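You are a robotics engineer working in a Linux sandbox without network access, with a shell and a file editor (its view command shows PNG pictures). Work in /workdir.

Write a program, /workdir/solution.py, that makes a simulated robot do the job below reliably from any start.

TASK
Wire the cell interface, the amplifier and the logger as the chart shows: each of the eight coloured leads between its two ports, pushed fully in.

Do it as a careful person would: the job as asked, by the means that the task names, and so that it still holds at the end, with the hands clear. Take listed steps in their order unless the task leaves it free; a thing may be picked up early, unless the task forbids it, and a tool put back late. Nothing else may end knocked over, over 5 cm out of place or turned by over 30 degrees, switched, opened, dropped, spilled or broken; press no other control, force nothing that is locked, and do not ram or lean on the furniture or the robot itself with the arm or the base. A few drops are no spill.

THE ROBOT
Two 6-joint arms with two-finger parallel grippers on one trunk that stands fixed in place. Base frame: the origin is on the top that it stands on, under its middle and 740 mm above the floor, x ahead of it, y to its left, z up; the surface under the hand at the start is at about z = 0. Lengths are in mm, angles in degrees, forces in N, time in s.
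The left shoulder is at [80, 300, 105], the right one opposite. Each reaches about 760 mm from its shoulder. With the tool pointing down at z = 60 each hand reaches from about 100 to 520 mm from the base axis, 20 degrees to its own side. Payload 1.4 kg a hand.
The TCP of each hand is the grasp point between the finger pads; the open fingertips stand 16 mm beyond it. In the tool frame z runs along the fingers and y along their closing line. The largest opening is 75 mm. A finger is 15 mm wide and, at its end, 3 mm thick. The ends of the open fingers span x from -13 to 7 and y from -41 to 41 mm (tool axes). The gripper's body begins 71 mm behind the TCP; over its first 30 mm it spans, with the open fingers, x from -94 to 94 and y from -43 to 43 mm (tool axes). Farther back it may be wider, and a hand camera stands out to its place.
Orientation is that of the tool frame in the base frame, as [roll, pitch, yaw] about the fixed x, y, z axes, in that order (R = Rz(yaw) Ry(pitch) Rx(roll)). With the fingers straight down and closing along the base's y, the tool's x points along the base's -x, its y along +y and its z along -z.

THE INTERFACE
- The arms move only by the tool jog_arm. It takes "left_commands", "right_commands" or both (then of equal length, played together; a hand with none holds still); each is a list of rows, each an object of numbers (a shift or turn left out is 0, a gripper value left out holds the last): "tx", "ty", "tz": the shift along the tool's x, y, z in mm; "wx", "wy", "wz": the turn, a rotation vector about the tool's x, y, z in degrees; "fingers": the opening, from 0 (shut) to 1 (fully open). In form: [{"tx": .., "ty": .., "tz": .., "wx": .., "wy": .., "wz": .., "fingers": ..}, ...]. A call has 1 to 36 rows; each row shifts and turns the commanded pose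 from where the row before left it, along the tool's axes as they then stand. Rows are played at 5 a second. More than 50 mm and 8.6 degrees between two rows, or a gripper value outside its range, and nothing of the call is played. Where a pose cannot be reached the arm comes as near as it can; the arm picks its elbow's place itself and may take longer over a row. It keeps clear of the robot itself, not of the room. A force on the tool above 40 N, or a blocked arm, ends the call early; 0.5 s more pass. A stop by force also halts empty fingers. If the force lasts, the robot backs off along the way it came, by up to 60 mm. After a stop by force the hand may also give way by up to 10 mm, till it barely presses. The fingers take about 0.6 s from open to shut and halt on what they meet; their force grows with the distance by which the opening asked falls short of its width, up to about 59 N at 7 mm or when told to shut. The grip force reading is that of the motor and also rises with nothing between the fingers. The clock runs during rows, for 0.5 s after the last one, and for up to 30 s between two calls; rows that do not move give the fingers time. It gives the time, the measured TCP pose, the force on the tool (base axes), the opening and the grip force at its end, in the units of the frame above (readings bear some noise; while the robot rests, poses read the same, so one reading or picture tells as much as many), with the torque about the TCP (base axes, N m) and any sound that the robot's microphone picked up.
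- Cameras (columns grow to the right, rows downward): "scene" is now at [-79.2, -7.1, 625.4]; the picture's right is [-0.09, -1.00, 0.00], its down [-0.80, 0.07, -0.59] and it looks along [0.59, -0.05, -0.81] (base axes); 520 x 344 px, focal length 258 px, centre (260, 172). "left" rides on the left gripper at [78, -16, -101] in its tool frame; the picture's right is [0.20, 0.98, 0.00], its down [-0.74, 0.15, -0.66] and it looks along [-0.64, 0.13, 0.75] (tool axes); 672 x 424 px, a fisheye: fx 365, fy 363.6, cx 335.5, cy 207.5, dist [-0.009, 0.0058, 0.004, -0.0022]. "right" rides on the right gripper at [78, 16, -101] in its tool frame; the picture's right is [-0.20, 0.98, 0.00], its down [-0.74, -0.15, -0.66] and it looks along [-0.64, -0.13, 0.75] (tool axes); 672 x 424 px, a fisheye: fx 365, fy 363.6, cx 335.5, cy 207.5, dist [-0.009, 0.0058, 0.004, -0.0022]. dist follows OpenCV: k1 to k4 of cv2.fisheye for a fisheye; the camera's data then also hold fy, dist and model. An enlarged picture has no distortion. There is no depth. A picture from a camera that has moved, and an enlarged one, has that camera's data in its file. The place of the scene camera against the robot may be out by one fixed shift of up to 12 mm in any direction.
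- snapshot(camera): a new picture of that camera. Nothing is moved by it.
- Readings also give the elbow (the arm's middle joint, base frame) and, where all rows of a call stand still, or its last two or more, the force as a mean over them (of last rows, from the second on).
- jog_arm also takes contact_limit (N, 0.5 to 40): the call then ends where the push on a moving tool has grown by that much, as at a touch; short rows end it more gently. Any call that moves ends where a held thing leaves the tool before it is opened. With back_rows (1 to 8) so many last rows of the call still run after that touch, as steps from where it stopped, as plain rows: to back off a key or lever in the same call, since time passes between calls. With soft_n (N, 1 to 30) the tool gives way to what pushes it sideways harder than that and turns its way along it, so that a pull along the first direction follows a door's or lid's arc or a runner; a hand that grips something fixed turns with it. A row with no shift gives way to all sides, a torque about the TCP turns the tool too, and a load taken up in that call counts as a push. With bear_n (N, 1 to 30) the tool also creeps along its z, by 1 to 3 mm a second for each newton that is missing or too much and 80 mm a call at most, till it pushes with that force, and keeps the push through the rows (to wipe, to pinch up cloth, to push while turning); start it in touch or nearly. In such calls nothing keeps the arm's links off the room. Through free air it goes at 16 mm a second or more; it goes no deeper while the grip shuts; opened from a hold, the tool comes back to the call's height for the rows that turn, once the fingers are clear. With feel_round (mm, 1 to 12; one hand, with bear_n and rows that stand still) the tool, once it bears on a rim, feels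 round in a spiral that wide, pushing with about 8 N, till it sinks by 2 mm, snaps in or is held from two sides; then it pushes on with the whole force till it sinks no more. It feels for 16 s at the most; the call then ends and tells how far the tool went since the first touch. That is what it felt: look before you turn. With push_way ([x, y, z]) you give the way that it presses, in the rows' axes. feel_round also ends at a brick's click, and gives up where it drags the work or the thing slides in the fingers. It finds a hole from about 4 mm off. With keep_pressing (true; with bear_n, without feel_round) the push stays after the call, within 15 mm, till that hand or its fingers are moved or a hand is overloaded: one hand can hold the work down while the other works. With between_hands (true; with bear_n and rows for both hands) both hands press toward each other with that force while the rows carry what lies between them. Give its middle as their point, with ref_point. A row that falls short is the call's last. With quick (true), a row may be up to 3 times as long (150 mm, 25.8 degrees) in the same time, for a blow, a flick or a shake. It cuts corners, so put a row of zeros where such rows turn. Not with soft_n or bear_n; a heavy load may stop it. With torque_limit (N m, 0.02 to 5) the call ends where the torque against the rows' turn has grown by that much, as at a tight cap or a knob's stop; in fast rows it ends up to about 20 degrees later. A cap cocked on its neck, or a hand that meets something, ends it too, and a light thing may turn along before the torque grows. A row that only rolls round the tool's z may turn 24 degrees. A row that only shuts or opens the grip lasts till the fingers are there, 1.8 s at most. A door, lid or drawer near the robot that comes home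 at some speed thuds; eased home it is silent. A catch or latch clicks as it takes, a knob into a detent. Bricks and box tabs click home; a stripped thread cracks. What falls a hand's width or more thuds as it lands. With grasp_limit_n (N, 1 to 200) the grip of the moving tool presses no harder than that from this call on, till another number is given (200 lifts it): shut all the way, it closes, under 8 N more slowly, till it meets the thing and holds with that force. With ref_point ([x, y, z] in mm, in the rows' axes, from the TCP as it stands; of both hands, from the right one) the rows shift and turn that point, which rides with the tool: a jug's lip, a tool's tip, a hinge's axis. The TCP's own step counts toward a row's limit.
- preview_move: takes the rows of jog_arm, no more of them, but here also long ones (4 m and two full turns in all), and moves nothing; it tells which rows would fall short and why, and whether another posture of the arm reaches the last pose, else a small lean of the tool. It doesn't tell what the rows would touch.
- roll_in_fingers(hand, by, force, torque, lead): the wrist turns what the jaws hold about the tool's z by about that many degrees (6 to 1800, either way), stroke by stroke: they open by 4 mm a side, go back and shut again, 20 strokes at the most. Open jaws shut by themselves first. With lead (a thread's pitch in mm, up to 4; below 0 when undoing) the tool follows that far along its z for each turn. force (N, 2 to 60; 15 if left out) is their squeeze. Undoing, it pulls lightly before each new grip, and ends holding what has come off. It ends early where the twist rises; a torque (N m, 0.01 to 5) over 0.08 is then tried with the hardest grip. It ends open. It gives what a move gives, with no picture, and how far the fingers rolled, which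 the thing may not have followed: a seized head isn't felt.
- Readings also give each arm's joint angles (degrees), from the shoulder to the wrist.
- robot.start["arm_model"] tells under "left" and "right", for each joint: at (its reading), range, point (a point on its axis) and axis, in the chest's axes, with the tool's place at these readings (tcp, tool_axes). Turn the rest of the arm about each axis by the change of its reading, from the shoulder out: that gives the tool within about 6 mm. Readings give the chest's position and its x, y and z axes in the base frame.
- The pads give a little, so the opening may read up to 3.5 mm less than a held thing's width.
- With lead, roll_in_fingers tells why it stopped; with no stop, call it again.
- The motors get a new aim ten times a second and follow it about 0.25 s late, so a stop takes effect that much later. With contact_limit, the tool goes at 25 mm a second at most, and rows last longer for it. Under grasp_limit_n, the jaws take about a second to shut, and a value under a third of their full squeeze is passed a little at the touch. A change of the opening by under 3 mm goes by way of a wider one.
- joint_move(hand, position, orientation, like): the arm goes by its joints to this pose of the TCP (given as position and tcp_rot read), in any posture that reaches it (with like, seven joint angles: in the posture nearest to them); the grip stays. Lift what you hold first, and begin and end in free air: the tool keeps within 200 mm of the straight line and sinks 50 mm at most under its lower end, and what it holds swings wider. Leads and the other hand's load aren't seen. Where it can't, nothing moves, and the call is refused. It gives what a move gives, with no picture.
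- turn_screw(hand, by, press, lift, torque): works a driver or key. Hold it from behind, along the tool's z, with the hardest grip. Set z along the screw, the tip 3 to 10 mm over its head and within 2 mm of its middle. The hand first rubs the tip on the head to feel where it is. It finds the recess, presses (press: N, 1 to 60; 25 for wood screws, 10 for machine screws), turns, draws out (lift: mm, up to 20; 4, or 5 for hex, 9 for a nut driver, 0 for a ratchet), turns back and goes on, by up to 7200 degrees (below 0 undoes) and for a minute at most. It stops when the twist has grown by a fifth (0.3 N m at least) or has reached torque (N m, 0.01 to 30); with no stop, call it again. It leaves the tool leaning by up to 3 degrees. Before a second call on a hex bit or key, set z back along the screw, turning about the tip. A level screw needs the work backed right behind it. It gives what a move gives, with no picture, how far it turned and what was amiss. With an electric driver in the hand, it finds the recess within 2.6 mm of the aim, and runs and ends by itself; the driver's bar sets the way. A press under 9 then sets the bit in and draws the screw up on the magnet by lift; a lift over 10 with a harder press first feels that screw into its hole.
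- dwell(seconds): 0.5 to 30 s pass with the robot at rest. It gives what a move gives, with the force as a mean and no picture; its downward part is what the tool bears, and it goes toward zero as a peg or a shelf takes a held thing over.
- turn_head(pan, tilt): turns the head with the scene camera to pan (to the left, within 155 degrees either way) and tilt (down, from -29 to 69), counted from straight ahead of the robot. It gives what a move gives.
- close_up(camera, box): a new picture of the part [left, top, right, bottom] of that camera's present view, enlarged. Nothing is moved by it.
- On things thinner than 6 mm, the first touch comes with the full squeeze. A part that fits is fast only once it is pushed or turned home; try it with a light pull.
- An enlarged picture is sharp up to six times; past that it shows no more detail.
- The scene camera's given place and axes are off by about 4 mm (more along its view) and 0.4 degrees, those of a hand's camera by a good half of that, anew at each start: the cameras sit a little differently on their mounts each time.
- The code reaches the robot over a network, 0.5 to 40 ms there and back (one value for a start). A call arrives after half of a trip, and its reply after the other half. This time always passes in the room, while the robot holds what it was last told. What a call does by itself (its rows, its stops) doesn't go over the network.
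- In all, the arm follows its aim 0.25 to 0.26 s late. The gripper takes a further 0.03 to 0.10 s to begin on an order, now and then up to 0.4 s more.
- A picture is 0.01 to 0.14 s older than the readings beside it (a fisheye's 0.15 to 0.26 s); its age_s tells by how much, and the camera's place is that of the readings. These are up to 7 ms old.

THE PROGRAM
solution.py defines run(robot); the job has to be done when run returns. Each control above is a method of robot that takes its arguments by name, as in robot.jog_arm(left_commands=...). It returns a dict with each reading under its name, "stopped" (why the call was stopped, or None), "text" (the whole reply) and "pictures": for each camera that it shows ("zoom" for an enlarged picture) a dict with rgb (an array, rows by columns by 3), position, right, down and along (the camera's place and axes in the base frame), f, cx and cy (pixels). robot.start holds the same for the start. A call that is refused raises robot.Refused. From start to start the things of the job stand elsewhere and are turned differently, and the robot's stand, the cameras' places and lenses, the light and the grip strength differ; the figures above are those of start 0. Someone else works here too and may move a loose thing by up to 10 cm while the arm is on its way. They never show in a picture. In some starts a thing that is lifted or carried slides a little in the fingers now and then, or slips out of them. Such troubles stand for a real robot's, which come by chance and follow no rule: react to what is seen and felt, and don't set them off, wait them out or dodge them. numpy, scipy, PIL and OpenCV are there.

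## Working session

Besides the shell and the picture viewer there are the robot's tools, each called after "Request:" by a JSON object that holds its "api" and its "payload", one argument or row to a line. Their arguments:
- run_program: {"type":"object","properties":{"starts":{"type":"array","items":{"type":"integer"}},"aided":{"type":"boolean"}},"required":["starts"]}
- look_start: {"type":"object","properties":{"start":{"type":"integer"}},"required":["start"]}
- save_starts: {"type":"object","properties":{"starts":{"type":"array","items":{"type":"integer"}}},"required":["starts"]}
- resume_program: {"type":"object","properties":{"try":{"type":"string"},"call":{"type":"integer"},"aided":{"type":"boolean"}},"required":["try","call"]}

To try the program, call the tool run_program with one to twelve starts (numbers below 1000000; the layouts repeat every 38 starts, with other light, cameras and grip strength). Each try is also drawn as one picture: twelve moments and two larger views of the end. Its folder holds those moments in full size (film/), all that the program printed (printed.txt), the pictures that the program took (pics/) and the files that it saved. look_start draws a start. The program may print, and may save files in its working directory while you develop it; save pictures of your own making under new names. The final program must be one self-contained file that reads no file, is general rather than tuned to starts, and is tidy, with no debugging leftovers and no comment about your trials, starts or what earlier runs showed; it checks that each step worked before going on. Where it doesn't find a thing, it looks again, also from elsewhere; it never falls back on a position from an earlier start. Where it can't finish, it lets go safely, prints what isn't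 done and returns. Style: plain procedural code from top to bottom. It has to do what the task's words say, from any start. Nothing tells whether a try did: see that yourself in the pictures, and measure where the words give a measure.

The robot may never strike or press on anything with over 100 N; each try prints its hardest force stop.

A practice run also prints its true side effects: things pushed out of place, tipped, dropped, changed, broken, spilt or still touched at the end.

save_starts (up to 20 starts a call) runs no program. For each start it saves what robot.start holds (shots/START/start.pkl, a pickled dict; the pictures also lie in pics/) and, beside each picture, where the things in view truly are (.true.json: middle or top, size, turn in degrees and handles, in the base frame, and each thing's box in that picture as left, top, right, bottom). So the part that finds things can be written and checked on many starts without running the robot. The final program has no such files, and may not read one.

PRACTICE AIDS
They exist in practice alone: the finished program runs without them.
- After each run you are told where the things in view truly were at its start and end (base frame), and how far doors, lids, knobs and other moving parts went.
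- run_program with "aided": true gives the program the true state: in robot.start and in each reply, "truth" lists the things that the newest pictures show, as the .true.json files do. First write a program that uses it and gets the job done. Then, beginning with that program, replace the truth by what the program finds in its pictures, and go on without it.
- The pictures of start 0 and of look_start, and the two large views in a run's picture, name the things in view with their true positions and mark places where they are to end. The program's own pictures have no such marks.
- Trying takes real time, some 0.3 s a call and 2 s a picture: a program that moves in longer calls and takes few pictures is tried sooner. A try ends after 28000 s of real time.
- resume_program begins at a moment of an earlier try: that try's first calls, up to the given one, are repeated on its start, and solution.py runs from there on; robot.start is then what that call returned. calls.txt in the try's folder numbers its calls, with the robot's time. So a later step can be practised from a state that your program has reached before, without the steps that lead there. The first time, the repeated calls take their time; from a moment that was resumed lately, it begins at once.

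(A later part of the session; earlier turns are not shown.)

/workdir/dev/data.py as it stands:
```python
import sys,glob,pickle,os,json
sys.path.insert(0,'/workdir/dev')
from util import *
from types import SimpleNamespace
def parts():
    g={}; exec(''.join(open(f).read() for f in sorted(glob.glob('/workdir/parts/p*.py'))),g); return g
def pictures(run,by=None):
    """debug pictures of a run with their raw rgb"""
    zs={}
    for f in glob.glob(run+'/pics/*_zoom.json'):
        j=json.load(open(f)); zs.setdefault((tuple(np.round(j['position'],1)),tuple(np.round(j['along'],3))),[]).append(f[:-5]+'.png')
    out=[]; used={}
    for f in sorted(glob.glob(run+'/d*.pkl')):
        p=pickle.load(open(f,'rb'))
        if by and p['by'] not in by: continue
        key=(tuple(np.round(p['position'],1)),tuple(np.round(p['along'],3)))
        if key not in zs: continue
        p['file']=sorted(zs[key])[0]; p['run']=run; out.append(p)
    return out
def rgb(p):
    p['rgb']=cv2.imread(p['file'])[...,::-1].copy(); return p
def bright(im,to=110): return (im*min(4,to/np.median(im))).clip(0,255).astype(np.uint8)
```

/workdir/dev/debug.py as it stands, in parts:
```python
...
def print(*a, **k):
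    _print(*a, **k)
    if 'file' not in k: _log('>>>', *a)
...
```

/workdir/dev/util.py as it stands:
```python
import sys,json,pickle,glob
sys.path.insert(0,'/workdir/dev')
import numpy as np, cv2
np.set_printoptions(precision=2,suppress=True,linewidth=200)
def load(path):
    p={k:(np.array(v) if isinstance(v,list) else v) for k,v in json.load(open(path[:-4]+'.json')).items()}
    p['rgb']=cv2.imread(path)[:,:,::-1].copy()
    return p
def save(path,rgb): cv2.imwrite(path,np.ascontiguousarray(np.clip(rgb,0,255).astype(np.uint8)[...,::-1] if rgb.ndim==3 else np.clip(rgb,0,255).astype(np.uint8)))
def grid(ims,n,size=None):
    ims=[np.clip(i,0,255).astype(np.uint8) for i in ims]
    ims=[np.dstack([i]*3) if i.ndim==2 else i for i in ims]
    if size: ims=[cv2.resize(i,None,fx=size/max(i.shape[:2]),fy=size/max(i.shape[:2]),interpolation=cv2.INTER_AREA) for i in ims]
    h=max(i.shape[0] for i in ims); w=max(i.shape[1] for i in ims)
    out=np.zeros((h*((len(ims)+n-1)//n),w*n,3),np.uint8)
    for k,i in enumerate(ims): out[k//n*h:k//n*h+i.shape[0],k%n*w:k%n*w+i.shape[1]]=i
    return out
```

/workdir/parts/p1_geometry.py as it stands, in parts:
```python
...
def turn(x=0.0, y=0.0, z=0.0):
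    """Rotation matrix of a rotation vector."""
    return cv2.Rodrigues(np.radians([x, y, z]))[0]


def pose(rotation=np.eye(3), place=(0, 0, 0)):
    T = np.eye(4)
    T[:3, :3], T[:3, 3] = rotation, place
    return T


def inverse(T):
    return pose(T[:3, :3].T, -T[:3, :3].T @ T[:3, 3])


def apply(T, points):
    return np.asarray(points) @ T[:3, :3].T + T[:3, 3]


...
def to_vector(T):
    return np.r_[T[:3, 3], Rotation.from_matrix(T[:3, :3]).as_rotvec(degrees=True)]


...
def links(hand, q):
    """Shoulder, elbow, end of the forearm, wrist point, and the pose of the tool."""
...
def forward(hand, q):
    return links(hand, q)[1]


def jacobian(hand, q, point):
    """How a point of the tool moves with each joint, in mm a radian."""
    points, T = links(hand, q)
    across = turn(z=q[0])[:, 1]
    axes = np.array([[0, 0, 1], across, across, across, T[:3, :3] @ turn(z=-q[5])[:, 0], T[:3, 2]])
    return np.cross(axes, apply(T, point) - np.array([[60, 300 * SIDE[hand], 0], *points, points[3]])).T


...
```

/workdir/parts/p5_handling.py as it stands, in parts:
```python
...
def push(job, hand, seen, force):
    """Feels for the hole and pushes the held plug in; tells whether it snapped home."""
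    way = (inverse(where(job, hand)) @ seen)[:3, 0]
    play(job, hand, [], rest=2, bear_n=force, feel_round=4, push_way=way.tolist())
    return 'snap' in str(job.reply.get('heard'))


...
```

Request:
{"api": "run_program", "payload": {
  "starts": [0,36,12,1,2,6]
}}

```text
start 0: the program ran to its end; ended at 134 s after 86 calls; force stops 0; side effects: sc logger is still touched; picture: runs/015_start0/film.png
truly, at the start (base frame, mm): yellow lead middle [206.0, 156.0, 3.0]; yellow plug middle [223.0, 339.0, 7.0], turned -78.0 degrees; yellow plug middle [185.0, -25.0, 7.0], turned -112.0 degrees; purple lead middle [151.0, 73.0, 3.0]; purple plug middle [172.0, 256.0, 7.0], turned 147.0 degrees; purple plug middle [141.0, -110.0, 7.0], turned -177.0 degrees; white lead middle [290.0, 229.0, 3.0]; white plug middle [293.0, 412.0, 7.0], turned -70.0 degrees; white plug middle [286.0, 47.0, 7.0], turned -106.0 degrees; red lead middle [341.0, 196.0, 3.0]; red plug middle [351.0, 378.0, 7.0], turned -76.0 degrees; red plug middle [329.0, 14.0, 7.0], turned -113.0 degrees; green lead middle [174.0, -290.0, 3.0]; green plug middle [184.0, -107.0, 7.0], turned -72.0 degrees; green plug middle [163.0, -471.0, 7.0], turned -109.0 degrees; black lead middle [306.0, -171.0, 6.0]
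truly, at the end (base frame, mm): yellow lead middle [206.0, 156.0, 3.0]; yellow plug middle [223.0, 339.0, 7.0], turned -78.0 degrees; yellow plug middle [185.0, -25.0, 7.0], turned -112.0 degrees; purple lead middle [151.0, 73.0, 3.0]; purple plug middle [172.0, 256.0, 7.0], turned 147.0 degrees; purple plug middle [141.0, -110.0, 7.0], turned -177.0 degrees; white lead middle [290.0, 229.0, 3.0]; white plug middle [293.0, 412.0, 7.0], turned -70.0 degrees; white plug middle [286.0, 47.0, 7.0], turned -106.0 degrees; red lead middle [341.0, 196.0, 3.0]; red plug middle [351.0, 378.0, 7.0], turned -76.0 degrees; red plug middle [329.0, 14.0, 7.0], turned -113.0 degrees; green lead middle [172.0, -290.0, 3.0]; green plug middle [184.0, -107.0, 7.0], turned -59.0 degrees; green plug middle [163.0, -471.0, 7.0], turned -100.0 degrees; black lead middle [261.0, -230.0, 32.0]
black lead: the panel is not seen well
stopped: the right arm fell short
not done: red, orange, yellow, green, blue, purple, white, black

start 36: the program ran to its end; ended at 183 s after 110 calls; force stops 0; side effects: none; picture: runs/015_start36/film.png
truly, at the start (base frame, mm): yellow lead middle [140.0, 357.0, 4.0]; yellow plug middle [111.0, 537.0, 7.0], turned -132.0 degrees; yellow plug middle [168.0, 177.0, 7.0], turned -30.0 degrees; purple lead middle [139.0, 333.0, 3.0]; purple plug middle [160.0, 514.0, 7.0], turned -85.0 degrees; purple plug middle [116.0, 152.0, 7.0], turned -115.0 degrees; white lead middle [284.0, 429.0, 3.0]; white plug middle [264.0, 611.0, 7.0], turned -63.0 degrees; white plug middle [303.0, 248.0, 7.0], turned -99.0 degrees; red lead middle [352.0, 417.0, 3.0]; red plug middle [347.0, 599.0, 7.0], turned -72.0 degrees; red plug middle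 [355.0, 234.0, 7.0], turned -108.0 degrees; green lead middle [227.0, 20.0, 4.0]; green plug middle [228.0, 203.0, 7.0], turned -11.0 degrees; green plug middle [223.0, -161.0, 7.0], turned -135.0 degrees; black lead middle [250.0, -89.0, 3.0]
truly, at the end (base frame, mm): yellow lead middle [140.0, 357.0, 4.0]; yellow plug middle [111.0, 537.0, 7.0], turned -132.0 degrees; yellow plug middle [168.0, 177.0, 7.0], turned -30.0 degrees; purple lead middle [139.0, 333.0, 3.0]; purple plug middle [160.0, 514.0, 7.0], turned -85.0 degrees; purple plug middle [116.0, 152.0, 7.0], turned -115.0 degrees; white lead middle [230.0, 472.0, 3.0]; white plug middle [263.0, 644.0, 7.0], turned -81.0 degrees; white plug middle [278.0, 304.0, 7.0], turned -45.0 degrees; red lead middle [318.0, 322.0, 25.0]; red plug middle [381.0, 199.0, 44.0], turned 88.0 degrees; red plug middle [399.0, 436.0, 42.0], turned 89.0 degrees; green lead middle [219.0, 20.0, 3.0]; green plug middle [228.0, 203.0, 7.0], turned -46.0 degrees; green plug middle [210.0, -164.0, 7.0], turned 122.0 degrees; black lead middle [243.0, -106.0, 6.0]
black lead: the right arm fell short
stopped: the right arm fell short
not done: orange, yellow, green, blue, purple, white, black

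start 12: the program ran to its end; ended at 155 s after 86 calls; force stops 0; side effects: sc red b is still touched; picture: runs/015_start12/film.png
truly, at the start (base frame, mm): yellow lead middle [213.0, 328.0, 6.0]; yellow plug middle [215.0, 508.0, 7.0], turned -24.0 degrees; yellow plug middle [195.0, 152.0, 7.0], turned -106.0 degrees; purple lead middle [243.0, 263.0, 3.0]; purple plug middle [249.0, 447.0, 7.0], turned 39.0 degrees; purple plug middle [221.0, 79.0, 7.0], turned 171.0 degrees; white lead middle [294.0, 293.0, 3.0]; white plug middle [285.0, 476.0, 7.0], turned -66.0 degrees; white plug middle [302.0, 111.0, 7.0], turned -103.0 degrees; red lead middle [221.0, 267.0, 5.0]; red plug middle [263.0, 92.0, 7.0], turned -93.0 degrees; green lead middle [270.0, -269.0, 3.0]; green plug middle [213.0, -96.0, 7.0], turned -51.0 degrees; green plug middle [325.0, -443.0, 7.0], turned -87.0 degrees; black lead middle [173.0, -112.0, 3.0]; black plug middle [190.0, 70.0, 7.0], turned -75.0 degrees
truly, at the end (base frame, mm): yellow lead middle [215.0, 322.0, 3.0]; yellow plug middle [215.0, 506.0, 7.0], turned -78.0 degrees; yellow plug middle [195.0, 141.0, 7.0], turned -118.0 degrees; purple lead middle [248.0, 262.0, 3.0]; purple plug middle [249.0, 447.0, 7.0], turned -14.0 degrees; purple plug middle [221.0, 80.0, 7.0], turned 27.0 degrees; white lead middle [294.0, 293.0, 3.0]; white plug middle [285.0, 476.0, 7.0], turned -66.0 degrees; white plug middle [302.0, 111.0, 7.0], turned -103.0 degrees; red lead middle [206.0, 116.0, 23.0]; red plug middle [182.0, 280.0, 7.0], turned 18.0 degrees; red plug middle [327.0, 41.0, 64.0], turned -43.0 degrees; green lead middle [270.0, -269.0, 3.0]; green plug middle [213.0, -96.0, 7.0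], turned -51.0 degrees; green plug middle [325.0, -443.0, 7.0], turned -87.0 degrees; black lead middle [240.0, -219.0, 13.0]
red lead: the panel is not seen well
stopped: the left arm fell short
not done: red, orange, yellow, green, blue, purple, white, black

start 1: the program ran to its end; ended at 157 s after 89 calls; force stops 0; side effects: sc cell is still touched; picture: runs/015_start1/film.png
truly, at the start (base frame, mm): yellow lead middle [171.0, 125.0, 3.0]; yellow plug middle [201.0, 305.0, 7.0], turned -86.0 degrees; yellow plug middle [139.0, -55.0, 7.0], turned -121.0 degrees; purple lead middle [243.0, 215.0, 3.0]; purple plug middle [251.0, 397.0, 7.0], turned -78.0 degrees; purple plug middle [234.0, 33.0, 7.0], turned -114.0 degrees; white lead middle [295.0, 202.0, 3.0]; white plug middle [308.0, 385.0, 7.0], turned -73.0 degrees; white plug middle [280.0, 21.0, 7.0], turned -110.0 degrees; red lead middle [386.0, 156.0, 3.0]; red plug middle [450.0, 328.0, 7.0], turned -62.0 degrees; red plug middle [364.0, -27.0, 7.0], turned -135.0 degrees; green lead middle [263.0, -362.0, 7.0]; green plug middle [231.0, -182.0, 7.0], turned -76.0 degrees; green plug middle [319.0, -536.0, 7.0], turned -79.0 degrees; black lead middle [260.0, -245.0, 3.0]
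truly, at the end (base frame, mm): yellow lead middle [171.0, 125.0, 3.0]; yellow plug middle [201.0, 305.0, 7.0], turned -86.0 degrees; yellow plug middle [139.0, -55.0, 7.0], turned -121.0 degrees; purple lead middle [243.0, 215.0, 3.0]; purple plug middle [251.0, 397.0, 7.0], turned -78.0 degrees; purple plug middle [234.0, 33.0, 7.0], turned -114.0 degrees; white lead middle [295.0, 202.0, 3.0]; white plug middle [308.0, 385.0, 7.0], turned -73.0 degrees; white plug middle [280.0, 21.0, 7.0], turned -110.0 degrees; red lead middle [386.0, 156.0, 3.0]; red plug middle [450.0, 328.0, 7.0], turned -76.0 degrees; red plug middle [364.0, -27.0, 7.0], turned -149.0 degrees; green lead middle [263.0, -362.0, 7.0]; green plug middle [231.0, -182.0, 7.0], turned -48.0 degrees; green plug middle [319.0, -536.0, 7.0], turned -75.0 degrees; black lead middle [260.0, -245.0, 3.0]
blue lead: the panel is not seen well
stopped: the right arm fell short
not done: red, orange, yellow, green, blue, purple, white, black

start 2: the program ran to its end; ended at 103 s after 56 calls; force stops 0; side effects: sc orange a is still touched; picture: runs/015_start2/film.png
truly, at the start (base frame, mm): yellow lead middle [141.0, -14.0, 3.0]; yellow plug middle [108.0, 165.0, 7.0], turned -65.0 degrees; yellow plug middle [173.0, -194.0, 7.0], turned -101.0 degrees; purple lead middle [184.0, 83.0, 3.0]; purple plug middle [163.0, 264.0, 7.0], turned -70.0 degrees; purple plug middle [202.0, -99.0, 7.0], turned -105.0 degrees; white lead middle [359.0, 159.0, 3.0]; white plug middle [407.0, 335.0, 7.0], turned -84.0 degrees; white plug middle [310.0, -17.0, 7.0], turned -121.0 degrees; red lead middle [236.0, 82.0, 3.0]; red plug middle [234.0, 264.0, 7.0], turned -73.0 degrees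; red plug middle [236.0, -100.0, 7.0], turned -109.0 degrees; green lead middle [191.0, -359.0, 3.0]; green plug middle [218.0, -178.0, 7.0], turned -78.0 degrees; green plug middle [163.0, -539.0, 7.0], turned -114.0 degrees; black lead middle [293.0, -450.0, 3.0]
truly, at the end (base frame, mm): yellow lead middle [141.0, -14.0, 3.0]; yellow plug middle [108.0, 165.0, 7.0], turned -65.0 degrees; yellow plug middle [173.0, -194.0, 7.0], turned -101.0 degrees; purple lead middle [184.0, 83.0, 3.0]; purple plug middle [163.0, 264.0, 7.0], turned -70.0 degrees; purple plug middle [202.0, -99.0, 7.0], turned -105.0 degrees; white lead middle [359.0, 159.0, 3.0]; white plug middle [407.0, 335.0, 7.0], turned -84.0 degrees; white plug middle [310.0, -17.0, 7.0], turned -121.0 degrees; red lead middle [236.0, 82.0, 3.0]; red plug middle [234.0, 264.0, 7.0], turned -73.0 degrees; red plug middle [236.0, -100.0, 7.0], turned -109.0 degrees; green lead middle [191.0, -359.0, 3.0]; green plug middle [218.0, -178.0, 7.0], turned -78.0 degrees; green plug middle [163.0, -539.0, 7.0], turned -114.0 degrees; black lead middle [290.0, -434.0, 3.0]
orange lead: the right arm fell short
stopped: the right arm fell short
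not done: red, orange, yellow, green, blue, purple, white, black

start 6: the program ran to its end; ended at 105 s after 57 calls; force stops 0; side effects: sc orange a is still touched; picture: runs/015_start6/film.png
truly, at the start (base frame, mm): yellow lead middle [98.0, 73.0, 3.0]; yellow plug middle [140.0, 251.0, 7.0], turned -90.0 degrees; yellow plug middle [53.0, -104.0, 7.0], turned -125.0 degrees; purple lead middle [216.0, 160.0, 3.0]; purple plug middle [244.0, 340.0, 7.0], turned -85.0 degrees; purple plug middle [187.0, -20.0, 7.0], turned -120.0 degrees; white lead middle [280.0, 128.0, 3.0]; white plug middle [278.0, 310.0, 7.0], turned -68.0 degrees; white plug middle [281.0, -55.0, 7.0], turned -105.0 degrees; red lead middle [370.0, 121.0, 3.0]; red plug middle [375.0, 304.0, 7.0], turned -68.0 degrees; red plug middle [376.0, -61.0, 7.0], turned -112.0 degrees; green lead middle [244.0, -405.0, 4.0]; green plug middle [222.0, -227.0, 7.0], turned -73.0 degrees; green plug middle [249.0, -586.0, 7.0], turned -158.0 degrees; black lead middle [262.0, -315.0, 3.0]
truly, at the end (base frame, mm): yellow lead middle [98.0, 73.0, 3.0]; yellow plug middle [140.0, 251.0, 7.0], turned -90.0 degrees; yellow plug middle [53.0, -104.0, 7.0], turned -125.0 degrees; purple lead middle [216.0, 160.0, 3.0]; purple plug middle [244.0, 340.0, 7.0], turned -85.0 degrees; purple plug middle [187.0, -20.0, 7.0], turned -120.0 degrees; white lead middle [280.0, 128.0, 3.0]; white plug middle [278.0, 310.0, 7.0], turned -68.0 degrees; white plug middle [281.0, -55.0, 7.0], turned -105.0 degrees; red lead middle [357.0, 120.0, 3.0]; red plug middle [375.0, 304.0, 7.0], turned -62.0 degrees; red plug middle [341.0, -64.0, 7.0], turned 38.0 degrees; green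 lead middle [242.0, -383.0, 4.0]; green plug middle [266.0, -199.0, 7.0], turned -27.0 degrees; black lead middle [266.0, -313.0, 3.0]; black plug middle [281.0, -131.0, 7.0], turned -52.0 degrees
orange lead: the panel is not seen well
stopped: the right arm fell short
not done: red, orange, yellow, green, blue, purple, white, black
```

```bash
cd /workdir; for s in 0 36 12 1 2 6; do echo "--- $s"; sed -n '/== step/,$p' runs/015_start$s/log.txt | grep -v '== step' | cut -c1-200; done
```

```text
--- 0
[41 t41]    -> s2 black [362.   2.] 72 right grasp 0 42 cost 559 port (1, 7) via [] cpu 6.6
[43 t53]   lying off [ 0.2 -1.6  0.9  0.1 -0.3 -0.6] score 0.61
[46 t58]   shut 12.9 off [-0.3 -1.1  0.7] z 7.9
[49 t62]   port (1, 7) off [-2.2 -0.2 -0.4 -0.3 -0.1 -0.3] share 1.00
[49 t62]   tip [-17.3  -2.8  16.3] rot [ 0.  -0.3  0.2] slip [ 1.1 -1.3 -0.4 -0.2] sh 0.61 1.00
[51 t64]   tip [-6.2  1.2  1.4] rot [-0.1 -0.4  0.1] slip [-0.2  0.1  0.1 -0.1] sh 0.66 1.00
[53 t66]   tip [-7.6 -0.1  0.9] rot [ 0.7  0.3 -0.4] slip [-0.1  0.   0.   0.1] sh 0.65 0.66
[54 t70]   PUSH 20 snap 5s went [ 5.5 -0.5  2. ] F [-11.1  -0.7   5.5] it sank and bears again, or is held from two sides
[58 t74]   port (1, 7) off [-1.  -0.6 -0.9  0.1 -1.1 -0.2] share 0.88
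[58 t74]   seated (1, 7) depth 12.51 score 0.67 [-0.1  0.1  1.5  1.5  0.5]
[68 t78]    -> s3 black [ 248. -366.] -57 right grasp 0 42 cost 3 port (2, 1) via [] cpu 1.5
[70 t84]   lying off [-0.7 -1.  -1.5 -0.5  0.2 -1.1] score 0.72
[73 t90]   shut 12.9 off [ 0.4  0.2 -0.5] z 5.5
[76 t94]   port (2, 1) off [-0.  -0.6 -0.9 -0.3 -0.   0.2] share 1.00
[76 t94]   tip [-23.7  -0.4  18.2] rot [-1.1 -0.2 -0.5] slip [ 0.4 -0.5 -0.4 -0.3] sh 0.63 1.00
[78 t96]   tip [-3.9 -0.7  1.9] rot [-0.3  0.  -0.2] slip [-0.1  0.   0.   0. ] sh 0.67 1.00
[80 t97]   tip [-3.6 -1.2  1.3] rot [-0.   0.1 -0.1] slip [ 0.1  0.  -0.   0. ] sh 0.64 1.00
[81 t112]   PUSH 20 NOSNAP 15s went [ 4.9 -0.6  5.1] F [-12.2  -0.1   4.1] it sank and bears again, or is held from two sides
[82 t112]   tip [11.   0.  -1.2] rot [ 1.  10.1 -0.4] slip [-0.1  0.   0.  -0.4] sh 0.61 1.00
[83 t129]   PUSH 25 NOSNAP 17s went [ 3.9 -0.7 10.5] F [-12.4   0.4   3.1] None
[84 t129] >>> black lead: the panel is not seen well
[86 t134] >>> stopped: the right arm fell short
[86 t134] >>> not done: red, orange, yellow, green, blue, purple, white, black
[86 t134] end; real 168 s, cpu 25 s boxes [ 371.9  240.8    7.1  406.4   18.4    0.7  408.4 -266.4    0.9]
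--- 36
[41 t42]    -> s2 red [360. 234.] -90 left grasp 0 42 cost 513 port (0, 0) via [] cpu 2.2
[43 t50]   lying off [-0.3  1.5  0.4 -0.7  0.1  0. ] score 0.70
[46 t55]   shut 12.8 off [-0.6 -0.3 -0.1] z 7.4
[49 t60]   port (0, 0) off [ 0.6  2.5 -0.2  0.5  0.7  0.3] share 1.00
[49 t60]   tip [-22.6  -2.5  14.8] rot [-1.  -0.7 -0.6] slip [ 0.4  0.8 -0.6 -0. ] sh 0.75 1.00
[51 t62]   tip [-5.5  0.8 -0.4] rot [-0.3  0.2 -0.2] slip [-0.1 -0.   0.  -0.1] sh 0.71 1.00
[52 t68]   PUSH 20 snap 6s went [13.6 -0.8  2.9] F [-10.5  -2.1   6.2] it sank and bears again, or is held from two sides
[56 t72]   port (0, 0) off [-1.   0.1  0.   0.3  0.8 -0. ] share 1.00
[56 t72]   seated (0, 0) depth 13.53 score 0.67 [-0.   0.1 -1.7  0.7  0.1]
[66 t76]    -> s3 red [354. 606.] 30 left grasp 0 42 cost 83 port (1, 1) via [] cpu 0.6
[68 t82]   lying off [-1.1 -0.6  0.8  1.   0.8 -0.3] score 0.74
[71 t87]   shut 12.8 off [-0.3 -0.6 -0.8] z 7.8
[74 t96]   port (1, 1) off [ 0.5 -0.  -0.  -0.3  0.4 -0.1] share 1.00
[74 t96]   tip [-21.4   0.3  16.9] rot [ 0.7 -1.3  0.2] slip [ 2.6  0.8 -0.7 -0.5] sh 0.64 1.00
[76 t98]   tip [-5.5  0.5  0. ] rot [-0.1 -0.2 -0.2] slip [-0.  0.  0. -0.] sh 0.69 1.00
[77 t104]   PUSH 20 snap 6s went [13.1  0.7  3.1] F [-11.8   0.2   7. ] it sank and bears again, or is held from two sides
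[81 t108]   port (1, 1) off [-1.1  0.1  0.6 -0.3  0.7 -0.2] share 1.00
[81 t108]   seated (1, 1) depth 13.24 score 0.68 [ 0.4  0.   1.5  0.2 -0.9]
[91 t112]    -> s4 black [272.  85.] 84 right grasp 0 42 cost 594 port (1, 7) via [] cpu 4.4
[93 t122]   lying off [ 3.  -0.3 -0.8 -0.3 -0.8 -0.1] score 0.61
[96 t128]   shut 13.0 off [0.7 0.6 0.3] z 6.2
[99 t132]   port (1, 7) off [ 4.4 -0.7 -0.8 -0.4  0.4  1.1] share 0.80
[99 t132]   tip [-27.5   2.8  15.8] rot [ 0.3  0.  -0.6] slip [-0.6  0.9  0.1  0.1] sh 0.66 0.80
[101 t134]   tip [-3.5 -0.1  1.4] rot [-0.2  0.4  0.4] slip [-0.2  0.   0.1 -0.2] sh 0.65 0.71
[102 t142]   PUSH 20 NOSNAP 8s went [ 5.  -1.   3.1] F [-13.   -3.3   5.8] it sank and bears again, or is held from two sides
[103 t142]   tip [ 5.1 -0.2  0.7] rot [-1.9  7.3  4.1] slip [-0.1  0.   0.  -0.1] sh 0.69 0.76
[104 t160]   PUSH 25 NOSNAP 18s went [ 1.1 -0.6  1.8] F [-13.4  -2.2  -0.5] None
[105 t160]   tip [ 7.4  0.4 -0.1] rot [-4.8 10.3  5.5] slip [ 0.1  0.   0.  -0.4] sh 0.68 1.00
[106 t177]   PUSH 30 NOSNAP 17s went [-0.1  0.1  3.6] F [-15.2  -0.   -5.5] None
[107 t177]   tip [3.9 0.1 0.7] rot [-5.7 11.2  4.6] slip [-0.  0. -0.  0.] sh 0.71 0.83
[108 t179] >>> black lead: the right arm fell short
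[110 t183] >>> stopped: the right arm fell short
[110 t183] >>> not done: orange, yellow, green, blue, purple, white, black
[110 t183] end; real 215 s, cpu 28 s boxes [419.3 430.2  -1.1 416.4 208.4  -0.9 411.4 -77.   -0.4]
--- 12
[41 t41]    -> s2 black [177.  66.] 84 right grasp 0 42 cost 619 port (2, 1) via [] cpu 6.3
[43 t53]   lying off [ 1.6  3.1  0.9  0.2 -1.3  1. ] score 0.62
[46 t58]   shut 13.0 off [-0.1 -0.1  0.2] z 7.9
[49 t64]   port (2, 1) off [-0.9 -3.3 -0.1 -0.3 -0.7 -0.1] share 1.00
[49 t64]   tip [-21.7   4.2  16.7] rot [0.2 1.2 0.2] slip [-0.5 -0.3  2.   0.4] sh 0.68 1.00
[51 t66]   tip [-4.   1.3 -0.4] rot [ 0.4 -0.4 -0.4] slip [-0.  0.  0. -0.] sh 0.67 1.00
[52 t71]   PUSH 20 NOSNAP 5s went [11.7 -1.1  3.1] F [-10.8  -1.1   4.9] it sank and bears again, or is held from two sides
[53 t71]   tip [12.2 -0.  -0.4] rot [-0.6  4.8  0.6] slip [-0.2  0.   0.1 -0.2] sh 0.67 1.00
[54 t74]   PUSH 25 snap 4s went [ 2.  -0.6  1.8] F [-12.9  -0.1   7.7] it sank and bears again, or is held from two sides
[58 t78]   port (2, 1) off [ 2.8 -4.8 -1.7 -0.2 -0.   0.2] share 0.98
[58 t78]   seated (2, 1) depth 12.12 score 0.68 [ 0.1 -0.1 -0.3  0.2 -0.2]
[68 t82]    -> s3 red [248.  94.] -84 left grasp 0 42 cost 724 port (1, 1) via [] cpu 10.2
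[70 t98]   lying off [-1.6 -2.6  0.3 -0.4  0.4  0.4] score 0.66
[73 t103]   shut 12.7 off [-0.1 -0.8  0.2] z 7.3
[76 t108]   port (1, 1) off [-1.1 -0.7  0.8 -0.1  0.1 -0.2] share 1.00
[76 t108]   tip [-21.    0.5  16. ] rot [ 1.1  0.  -0.1] slip [ 0.8 -0.5  1.  -0.1] sh 0.65 1.00
[78 t110]   tip [-6.1 -1.3  0.6] rot [ 0.1  0.1 -0.2] slip [-0. -0.  0. -0.] sh 0.64 1.00
[79 t114]   PUSH 20 NOSNAP 4s went [6.6 0.5 1.6] F [-9.9  3.9  3.7] it sank and bears again, or is held from two sides
[80 t114]   tip [ 9.9 -0.1  0.2] rot [ 1.4  3.5 -1.7] slip [-1.1 -0.1  0.3 -0.4] sh 0.65 1.00
[81 t132]   PUSH 25 NOSNAP 18s went [2.7 0.2 2.7] F [-12.9   1.4   1.5] None
[82 t132]   tip [ 9.5 -0.3 -0.5] rot [ 5.1 10.1 -3. ] slip [-0.8 -0.1  0.3  0.3] sh 0.57 1.00
[83 t149]   PUSH 30 NOSNAP 17s went [ 1.9 -2.3  6.3] F [-14.5   4.8  -4. ] None
[84 t149] >>> red lead: the panel is not seen well
[86 t155] >>> stopped: the left arm fell short
[86 t155] >>> not done: red, orange, yellow, green, blue, purple, white, black
[86 t155] end; real 192 s, cpu 35 s boxes [ 397.4  333.    -0.5  395.5  111.1   -0.1  395.6 -175.2    0.5]
--- 1
[43 t43]    -> s2 blue [316. -76.] 96 right grasp 0 42 cost 532 port (1, 5) via [] cpu 3.4
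[45 t52]   lying off [ 0.5 -0.1 -1.3  0.2 -0.3  2.2] score 0.72
[48 t57]   shut 12.7 off [0.1 0.2 0.8] z 5.7
[51 t62]   port (1, 5) off [-0.5  1.2  0.1  0.  -0.1  0.2] share 1.00
[51 t62]   tip [-24.2   0.1  15.3] rot [0.  1.1 0.2] slip [-1.7  0.1  1.1  0.9] sh 0.61 1.00
[53 t65]   tip [-4.3  1.7  1.6] rot [-0.2 -0.9 -0. ] slip [ 0.9 -0.2 -0.3 -0.8] sh 0.69 1.00
[55 t66]   tip [-2.8 -0.2 -0.1] rot [ 0.  -0.5 -0.1] slip [ 0.7 -0.2 -0.1 -0.1] sh 0.66 1.00
[56 t71]   PUSH 20 snap 5s went [ 6.6 -0.5  1.6] F [-11.3  -1.5   6. ] it sank and bears again, or is held from two sides
[60 t75]   port (1, 5) off [-0.  -0.8 -1.2 -0.2  0.2  0.1] share 1.00
[60 t75]   seated (1, 5) depth 13.40 score 0.70 [-0.3  0.1  0.7  0.5  1. ]
[70 t79]    -> s3 blue [ 362. -431.] -66 right grasp 0 42 cost 1 port (0, 4) via [] cpu 0.7
[72 t85]   lying off [ 1.7 -2.  -1.2 -0.8 -0.4 -1.2] score 0.74
[75 t90]   shut 12.7 off [ 0.1  1.7 -0.7] z 5.8
[79 t101]   port (0, 4) off [1.2 0.5 3.5 0.4 0.4 0.1] share 1.00
[79 t101]   tip [-21.4   0.1  13.7] rot [-0.6 -1.  -0.7] slip [-0.5  1.5  0.3 -0.5] sh 0.64 1.00
[81 t103]   tip [-5.4 -1.1 -0.6] rot [ 0.1  0.1 -0.5] slip [-0.3 -0.   0.1 -0. ] sh 0.65 1.00
[82 t111]   PUSH 20 NOSNAP 8s went [ 7.5 -0.8  4.4] F [-11.1  -6.    4.8] it sank and bears again, or is held from two sides
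[83 t111]   tip [6.6 0.1 0.1] rot [-1.7  6.9  3.3] slip [ 0.1 -0.   0.  -0.2] sh 0.64 1.00
[84 t111] TEXT ["right hand out of reach, approached as far as the arm can: row 2 (row 2: the arm can't take that pose from this posture; short by 0.0 mm and 0.0 degrees)"]
[84 t131]   PUSH 25 NOSNAP 20s went [ 3.4 -0.2  4.1] F [-12.7  -2.1   4.3] None
[85 t131]   tip [ 6.5  0.2 -0.3] rot [-4.9 15.7  4.7] slip [-0.1  0.   0.  -0.4] sh 0.64 1.00
[86 t131] TEXT ["right hand out of reach, approached as far as the arm can: row 2 (row 2: the arm can't take that pose from this posture; short by 0.0 mm and 0.0 degrees)"]
[86 t154]   PUSH 30 NOSNAP 23s went [ 1.5 -1.1  8.3] F [-13.1   0.8   0.2] None
[87 t154] >>> blue lead: the panel is not seen well
[88 t154] TEXT ["right hand out of reach, approached as far as the arm can: row 1 (row 1: the arm can't take that pose from this posture; short by 8.0 mm and 6.0 degrees)"]
[89 t157] >>> stopped: the right arm fell short
[89 t157] >>> not done: red, orange, yellow, green, blue, purple, white, black
[89 t157] end; real 181 s, cpu 22 s boxes [ 418.3  232.1   -0.4  416.5    9.9   -0.2  413.7 -275.2   -0. ]
--- 2
[37 t36]    -> s2 orange [ 324. -117.] 81 right grasp 0 42 cost 546 port (1, 0) via [] cpu 3.0
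[39 t44]   lying off [ 0.3  2.6 -1.   0.2 -0.7  2.6] score 0.72
[42 t50]   shut 12.7 off [0.5 0.  0. ] z 6.0
[45 t55]   port (1, 0) off [-1.7  2.3  0.2  0.5 -0.1  0.2] share 1.00
[45 t55]   tip [-22.5  -3.2  18.5] rot [-0.3 -0.4  0.2] slip [-0.1 -1.2  1.4 -0.4] sh 0.72 1.00
[47 t57]   tip [-5.8  1.  -0.7] rot [-0.1 -0.1  0.1] slip [-0.2  0.1  0.1  0. ] sh 0.74 1.00
[48 t62]   PUSH 20 NOSNAP 6s went [ 8.8 -1.4  3.2] F [-10.5  -2.6   5.8] it sank and bears again, or is held from two sides
[49 t62]   tip [ 8.1 -0.2 -0.2] rot [-0.8  4.9  2.3] slip [-0.1  0.1 -0.   0.3] sh 0.71 1.00
[50 t80]   PUSH 25 NOSNAP 18s went [ 3.1 -2.2  5.6] F [-12.6   0.5   1.1] None
[51 t80]   tip [9.2 0.5 1.2] rot [ 2.7 11.   4.8] slip [-0.1  0.   0.1 -0.4] sh 0.65 0.49
[52 t97]   PUSH 30 NOSNAP 17s went [-0.7  2.9  0.4] F [-15.4   2.5  -6.5] None
[53 t97]   tip [3.9 1.4 1.4] rot [-5.6 10.8  3.2] slip [-0.7  0.1  0.2 -0.1] sh 0.69 0.83
[54 t99] >>> orange lead: the right arm fell short
[56 t103] >>> stopped: the right arm fell short
[56 t103] >>> not done: red, orange, yellow, green, blue, purple, white, black
[56 t103] end; real 130 s, cpu 15 s boxes [ 406.7  135.1   -0.1  406.4  -86.6    0.   406.2 -372.7    0.3]
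--- 6
[41 t42]    -> s2 orange [ 308. -148.] 90 right grasp 0 42 cost 560 port (1, 0) via [[200.0, -38.0]] cpu 7.5
[43 t54]   lying off [-0.1  0.  -1.2  0.2 -0.3  1.2] score 0.74
[46 t60]   shut 12.8 off [ 0.5  1.3 -0.4] z 5.8
[49 t66]   port (1, 0) off [ 0.3  0.9  1.5  0.3 -0.1 -0.4] share 1.00
[49 t66]   tip [-23.9   2.4  16.2] rot [0.4 0.6 0.8] slip [-0.1  1.2 -0.5  0.6] sh 0.75 1.00
[51 t69]   tip [-4.6  0.8  1.1] rot [ 0.  -0.   0.1] slip [ 0.1 -0.   0.  -0.3] sh 0.76 1.00
[52 t83]   PUSH 20 NOSNAP 14s went [ 5.5 -0.4  4.1] F [-12.6  -2.2   3.1] it sank and bears again, or is held from two sides
[53 t83]   tip [ 9.2  0.1 -0.1] rot [-1.7  7.7  2.9] slip [ 0.1 -0.1 -0.  -0.3] sh 0.64 1.00
[54 t100]   PUSH 25 NOSNAP 18s went [ 1.7 -1.   9. ] F [-12.9  -0.3  -1.3] None
[55 t100] >>> orange lead: the panel is not seen well
[57 t105] >>> stopped: the right arm fell short
[57 t105] >>> not done: red, orange, yellow, green, blue, purple, white, black
[57 t105] end; real 142 s, cpu 21 s boxes [ 389.3  187.1    3.4  413.   -38.1    0.1  411.7 -323.6    0.3]
```

```bash
cd /workdir && cat > dev/k1.py <<'E'
from data import *
G=parts(); globals().update({k:v for k,v in G.items() if k[0]!='_'})
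def jac6(hand,q):
    points,T=links(hand,q); across=turn(z=q[0])[:,1]
    axes=np.array([[0,0,1],across,across,across,T[:3,:3]@turn(z=-q[5])[:,0],T[:3,2]])
    return np.r_[jacobian(hand,q,[0,0,0]),axes.T]
rows=[]
for run in ('013_start0','013_start36','013_start12'):
    P=pickle.load(open('/workdir/runs/%s/push.pkl'%run,'rb')); base=None; free=[]
    for hand,q,dq,F,tq,tip,off,seen,call in P:
        tau=-jac6(hand,q).T@np.r_[F,1000*np.array(tq)]/1000
        if tip[0]<-12: free=[]
        if tip[0]<-1 and np.linalg.norm(F)<5: free.append((dq,tau,to_vector(off)))
        elif free:
            rows.append(np.r_[dq-np.mean([f[0] for f in free],0),tau,to_vector(off)-np.mean([f[2] for f in free],0),F@seen[:3,:3],call])
R=np.array(rows); print(len(R))
for k in range(6):
    x,y=np.radians(R[:,k]),R[:,6+k]; ok=abs(x)<np.radians(12)
    K=(x[ok]@y[ok])/(x[ok]@x[ok]); K2=(y[ok]@y[ok])/(x[ok]@y[ok]); print('joint',k,'K %.1f..%.1f'%(K,K2),'res %.2f sd %.2f'%((y-K*x)[ok].std(),y[ok].std()),'dq sd %.2f'%R[ok,k].std())
print(R[np.argsort(R[:,18])[:25]].round(1))
E
python dev/k1.py
```

```text
207
joint 0 K 316.8..354.8 res 0.92 sd 2.63 dq sd 0.45
joint 1 K 269.8..387.5 res 1.00 sd 1.77 dq sd 0.33
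joint 2 K 306.4..538.3 res 1.66 sd 2.06 dq sd 0.34
joint 3 K 15.2..18.8 res 0.60 sd 0.95 dq sd 3.35
joint 4 K 13.0..13.4 res 0.16 sd 0.86 dq sd 3.70
joint 5 K 6.4..35.7 res 0.09 sd 0.10 dq sd 0.34
[[   1.2    0.    -0.4   -8.9  -12.3    0.9    7.9   -1.2   -3.9   -2.3   -2.8    0.1   11.1   14.9    2.2    0.3   -0.2   -1.3  -23.2   -4.6   -2.2  931. ]
 [   1.2   -0.7   -0.4  -10.6  -14.2    1.     7.1   -5.4   -8.2   -4.3   -3.2    0.     6.7    6.5    2.8    0.4   -0.5    1.3  -22.4   -2.4  -12.  1002. ]
 [   1.2    0.1   -0.6   -7.3  -10.2    0.6    6.5   -0.9   -4.2   -2.6   -2.1   -0.1   10.4   14.     1.9    0.2   -0.1   -1.5  -22.3   -0.8   -1.4  929. ]
 [   1.3    0.3    0.1   -3.9   -5.1    0.     8.     2.3   -1.    -1.6   -1.3   -0.1    5.4    5.4   -0.5    0.1   -0.     0.6  -20.9    2.     5.2  431. ]
 [   1.8    0.1   -0.    -5.2  -12.1    0.8    9.     0.3   -2.1   -2.2   -2.6   -0.1    6.8    6.8    0.9    0.3   -0.3    0.7  -20.7   -1.     1.6  492. ]
 [   1.3   -0.6   -0.5   -9.9  -14.8    1.     7.8   -4.6   -6.2   -3.1   -3.4    0.     9.7   10.     3.1    0.5   -0.3   -0.5  -19.6   -6.1  -10.1  897. ]
 [  -0.2   -0.4   -0.7  -15.3    5.7    0.1   -2.4   -2.4   -7.2   -4.2    1.3   -0.1    5.9   -3.4    9.8   -0.2    0.2   -0.   -19.3    1.6   -6.1  277. ]
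 [   1.1   -0.6   -0.8   -9.9  -13.9    0.7    7.2   -4.7   -6.4   -3.2   -3.3    0.1    6.5    9.9    2.8    0.8   -0.3    1.6  -18.9   -5.6  -10.6 1028. ]
 [   1.    -0.3   -0.7   -8.5  -13.2    0.5    6.4   -4.9   -6.9   -3.4   -2.8   -0.1    8.8    9.1    2.5    0.4   -0.2   -0.7  -18.6   -2.7  -11.   895. ]
 [   1.4    0.4    0.1   -3.6   -5.     0.     7.9    3.6    1.    -0.5   -1.2    0.     5.9    5.7   -0.5    0.3   -0.3    0.6  -17.9   -1.6    7.8  409. ]
 [  -0.5    0.2   -0.1   -4.7    3.3    0.    -2.9    0.8   -2.8   -2.     0.6    0.1    2.8   -3.3    0.6   -0.1   -0.1   -0.1  -17.8   -2.1    3.8  354. ]
 [   1.1   -0.6   -0.3   -9.5  -12.3    0.9    6.6   -3.1   -4.8   -2.5   -2.9    0.2    5.8    5.9    2.5    0.4   -0.4    1.1  -17.7   -5.2   -6.8 1000. ]
 [   0.9   -0.5   -0.5   -8.9  -12.3    0.6    6.    -4.3   -6.3   -3.1   -2.8    0.1    4.3    9.1    2.7    0.4   -0.3   -0.1  -17.5   -3.5   -9.9 1026. ]
 [   1.5    0.2    0.1   -4.9  -10.     0.5    9.3    3.     1.3   -0.2   -2.5    0.2    5.8    6.    -0.     0.3   -0.3    0.5  -16.9   -6.9    6.4  490. ]
 [   0.    -0.1   -0.6  -10.7    1.1    0.     0.3   -1.    -5.1   -3.2   -0.2    0.1    2.5   -1.9    2.3   -0.1   -0.3   -0.2  -16.8   -2.5   -1.2 1192. ]
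 [  -0.     0.6    0.1   -2.5   -0.    -0.1   -0.     3.2    0.9   -0.3   -0.3    0.2    0.3   -1.6   -2.5   -0.1    0.1   -0.1  -16.3   -1.9   12.8 1182. ]
 [   0.8    0.    -0.5   -6.1   -8.7    0.4    4.4   -0.5   -2.9   -1.8   -1.6   -0.     9.4   12.7    1.7    0.1    0.    -1.7  -15.5    0.1   -0.5  927. ]
 [  -0.9    0.7   -0.4   -2.8    6.5    0.3   -6.1    1.    -1.    -1.2    1.8   -0.1   -4.3   -1.9    3.1    1.1   -0.2    1.2  -15.1    1.5    2.5  723. ]
 [   0.9    0.4   -0.3   -4.6   -6.2    0.2    5.7    1.4    0.    -0.5   -1.5    0.1    0.6    7.3    0.7    0.1   -0.4    0.6  -15.    -4.3    4.4  923. ]
 [   0.8    0.2    0.2   -4.3   -4.3    0.2    3.9    0.7   -1.8   -1.4   -0.9   -0.1   -0.8    6.     0.8    0.1   -0.3    0.8  -14.9    1.6    2.6  921. ]
 [   1.    -0.2   -0.7   -7.2  -10.7    0.3    5.4   -3.    -4.5   -2.3   -2.3    0.     8.1    8.2    2.1    0.4   -0.2   -0.8  -14.8   -3.    -6.5  893. ]
 [  -0.5    0.2   -0.    -2.9    1.3    0.2   -2.1    0.7   -2.4   -1.6    0.3    0.1    2.    -2.6    0.1   -0.1    0.    -0.2  -14.5   -2.5    3.   336. ]
 [   0.8   -1.    -0.7  -11.4  -12.1    0.6    5.6   -4.8   -6.2   -2.8   -2.9    0.3    6.2    5.6    4.     0.4   -0.4    0.7  -14.4   -6.9  -12.1  627. ]
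 [  -0.     0.3   -0.5   -4.7    1.3    0.2   -1.5    0.4   -2.6   -1.8    0.5   -0.     2.5   -2.8    0.6   -0.1   -0.    -0.1  -14.4    0.5    2.7  265. ]
 [   0.8    0.3   -0.2   -5.6   -7.8    0.3    5.7    1.    -0.2   -0.5   -1.8    0.1    4.1    9.2    1.5    0.1   -0.5   -0.2  -14.1   -4.9    3.3  925. ]]
```

```bash
cd /workdir && cat > dev/k2.py <<'E'
from data import *
G=parts(); globals().update({k:v for k,v in G.items() if k[0]!='_'})
def jac6(hand,q,pt=[0,0,0]):
    points,T=links(hand,q); across=turn(z=q[0])[:,1]
    axes=np.array([[0,0,1],across,across,across,T[:3,:3]@turn(z=-q[5])[:,0],T[:3,2]])
    return np.r_[jacobian(hand,q,pt),axes.T]
X=[];Y=[];M=[]
for run in ('013_start0','013_start36','013_start12'):
    P=pickle.load(open('/workdir/runs/%s/push.pkl'%run,'rb')); free=[]; big=False
    for hand,q,dq,F,tq,tip,off,seen,call in P:
        tau=-jac6(hand,q).T@np.r_[F,1000*np.array(tq)]/1000
        if tip[0]<-12: free=[]; big=False
        if tip[0]<-1 and np.linalg.norm(F)<5 and not big: free.append((dq,tau,seen))
        elif free and not big:
            if np.linalg.norm(F)>17: big=True; continue
            s0=free[-1][2]; d=np.r_[seen[:3,3]-s0[:3,3],np.radians(to_vector(pose(seen[:3,:3]@s0[:3,:3].T))[3:])*150]
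            J=jac6(hand,q,apply(inverse(forward(hand,q)),seen[:3,3])); J[3:]*=150
            t=np.radians(dq-np.mean([f[0] for f in free],0))
            X.append(J*t); Y.append(d); M.append(np.r_[t,tau-np.mean([f[1] for f in free],0)])
X=np.concatenate(X);Y=np.concatenate(Y);M=np.array(M); print(len(M))
w=np.ones(len(Y))
for _ in range(6):
    c=np.linalg.lstsq(X*w[:,None],Y*w,rcond=None)[0]; r=Y-X@c; w=1/np.sqrt(1+(r/1.0)**2)
print('flex as share of the motor deflection',c,'res',r.reshape(-1,6).std(0),'sd',Y.reshape(-1,6).std(0))
for k in range(6):
    x,y=M[:,k],M[:,6+k]; print(k,'%.1f %.1f'%(x@y/(x@x),y@y/(x@y)))
E
python dev/k2.py
```

```text
125
flex as share of the motor deflection [0.42 0.18 0.25 0.03 0.08 0.08] res [4.75 2.31 1.99 0.95 1.12 1.5 ] sd [5.24 2.71 2.69 0.88 0.75 1.32]
0 279.5 363.4
1 217.8 315.2
2 277.7 550.3
3 13.3 17.2
4 12.8 13.3
5 9.0 29.0
```

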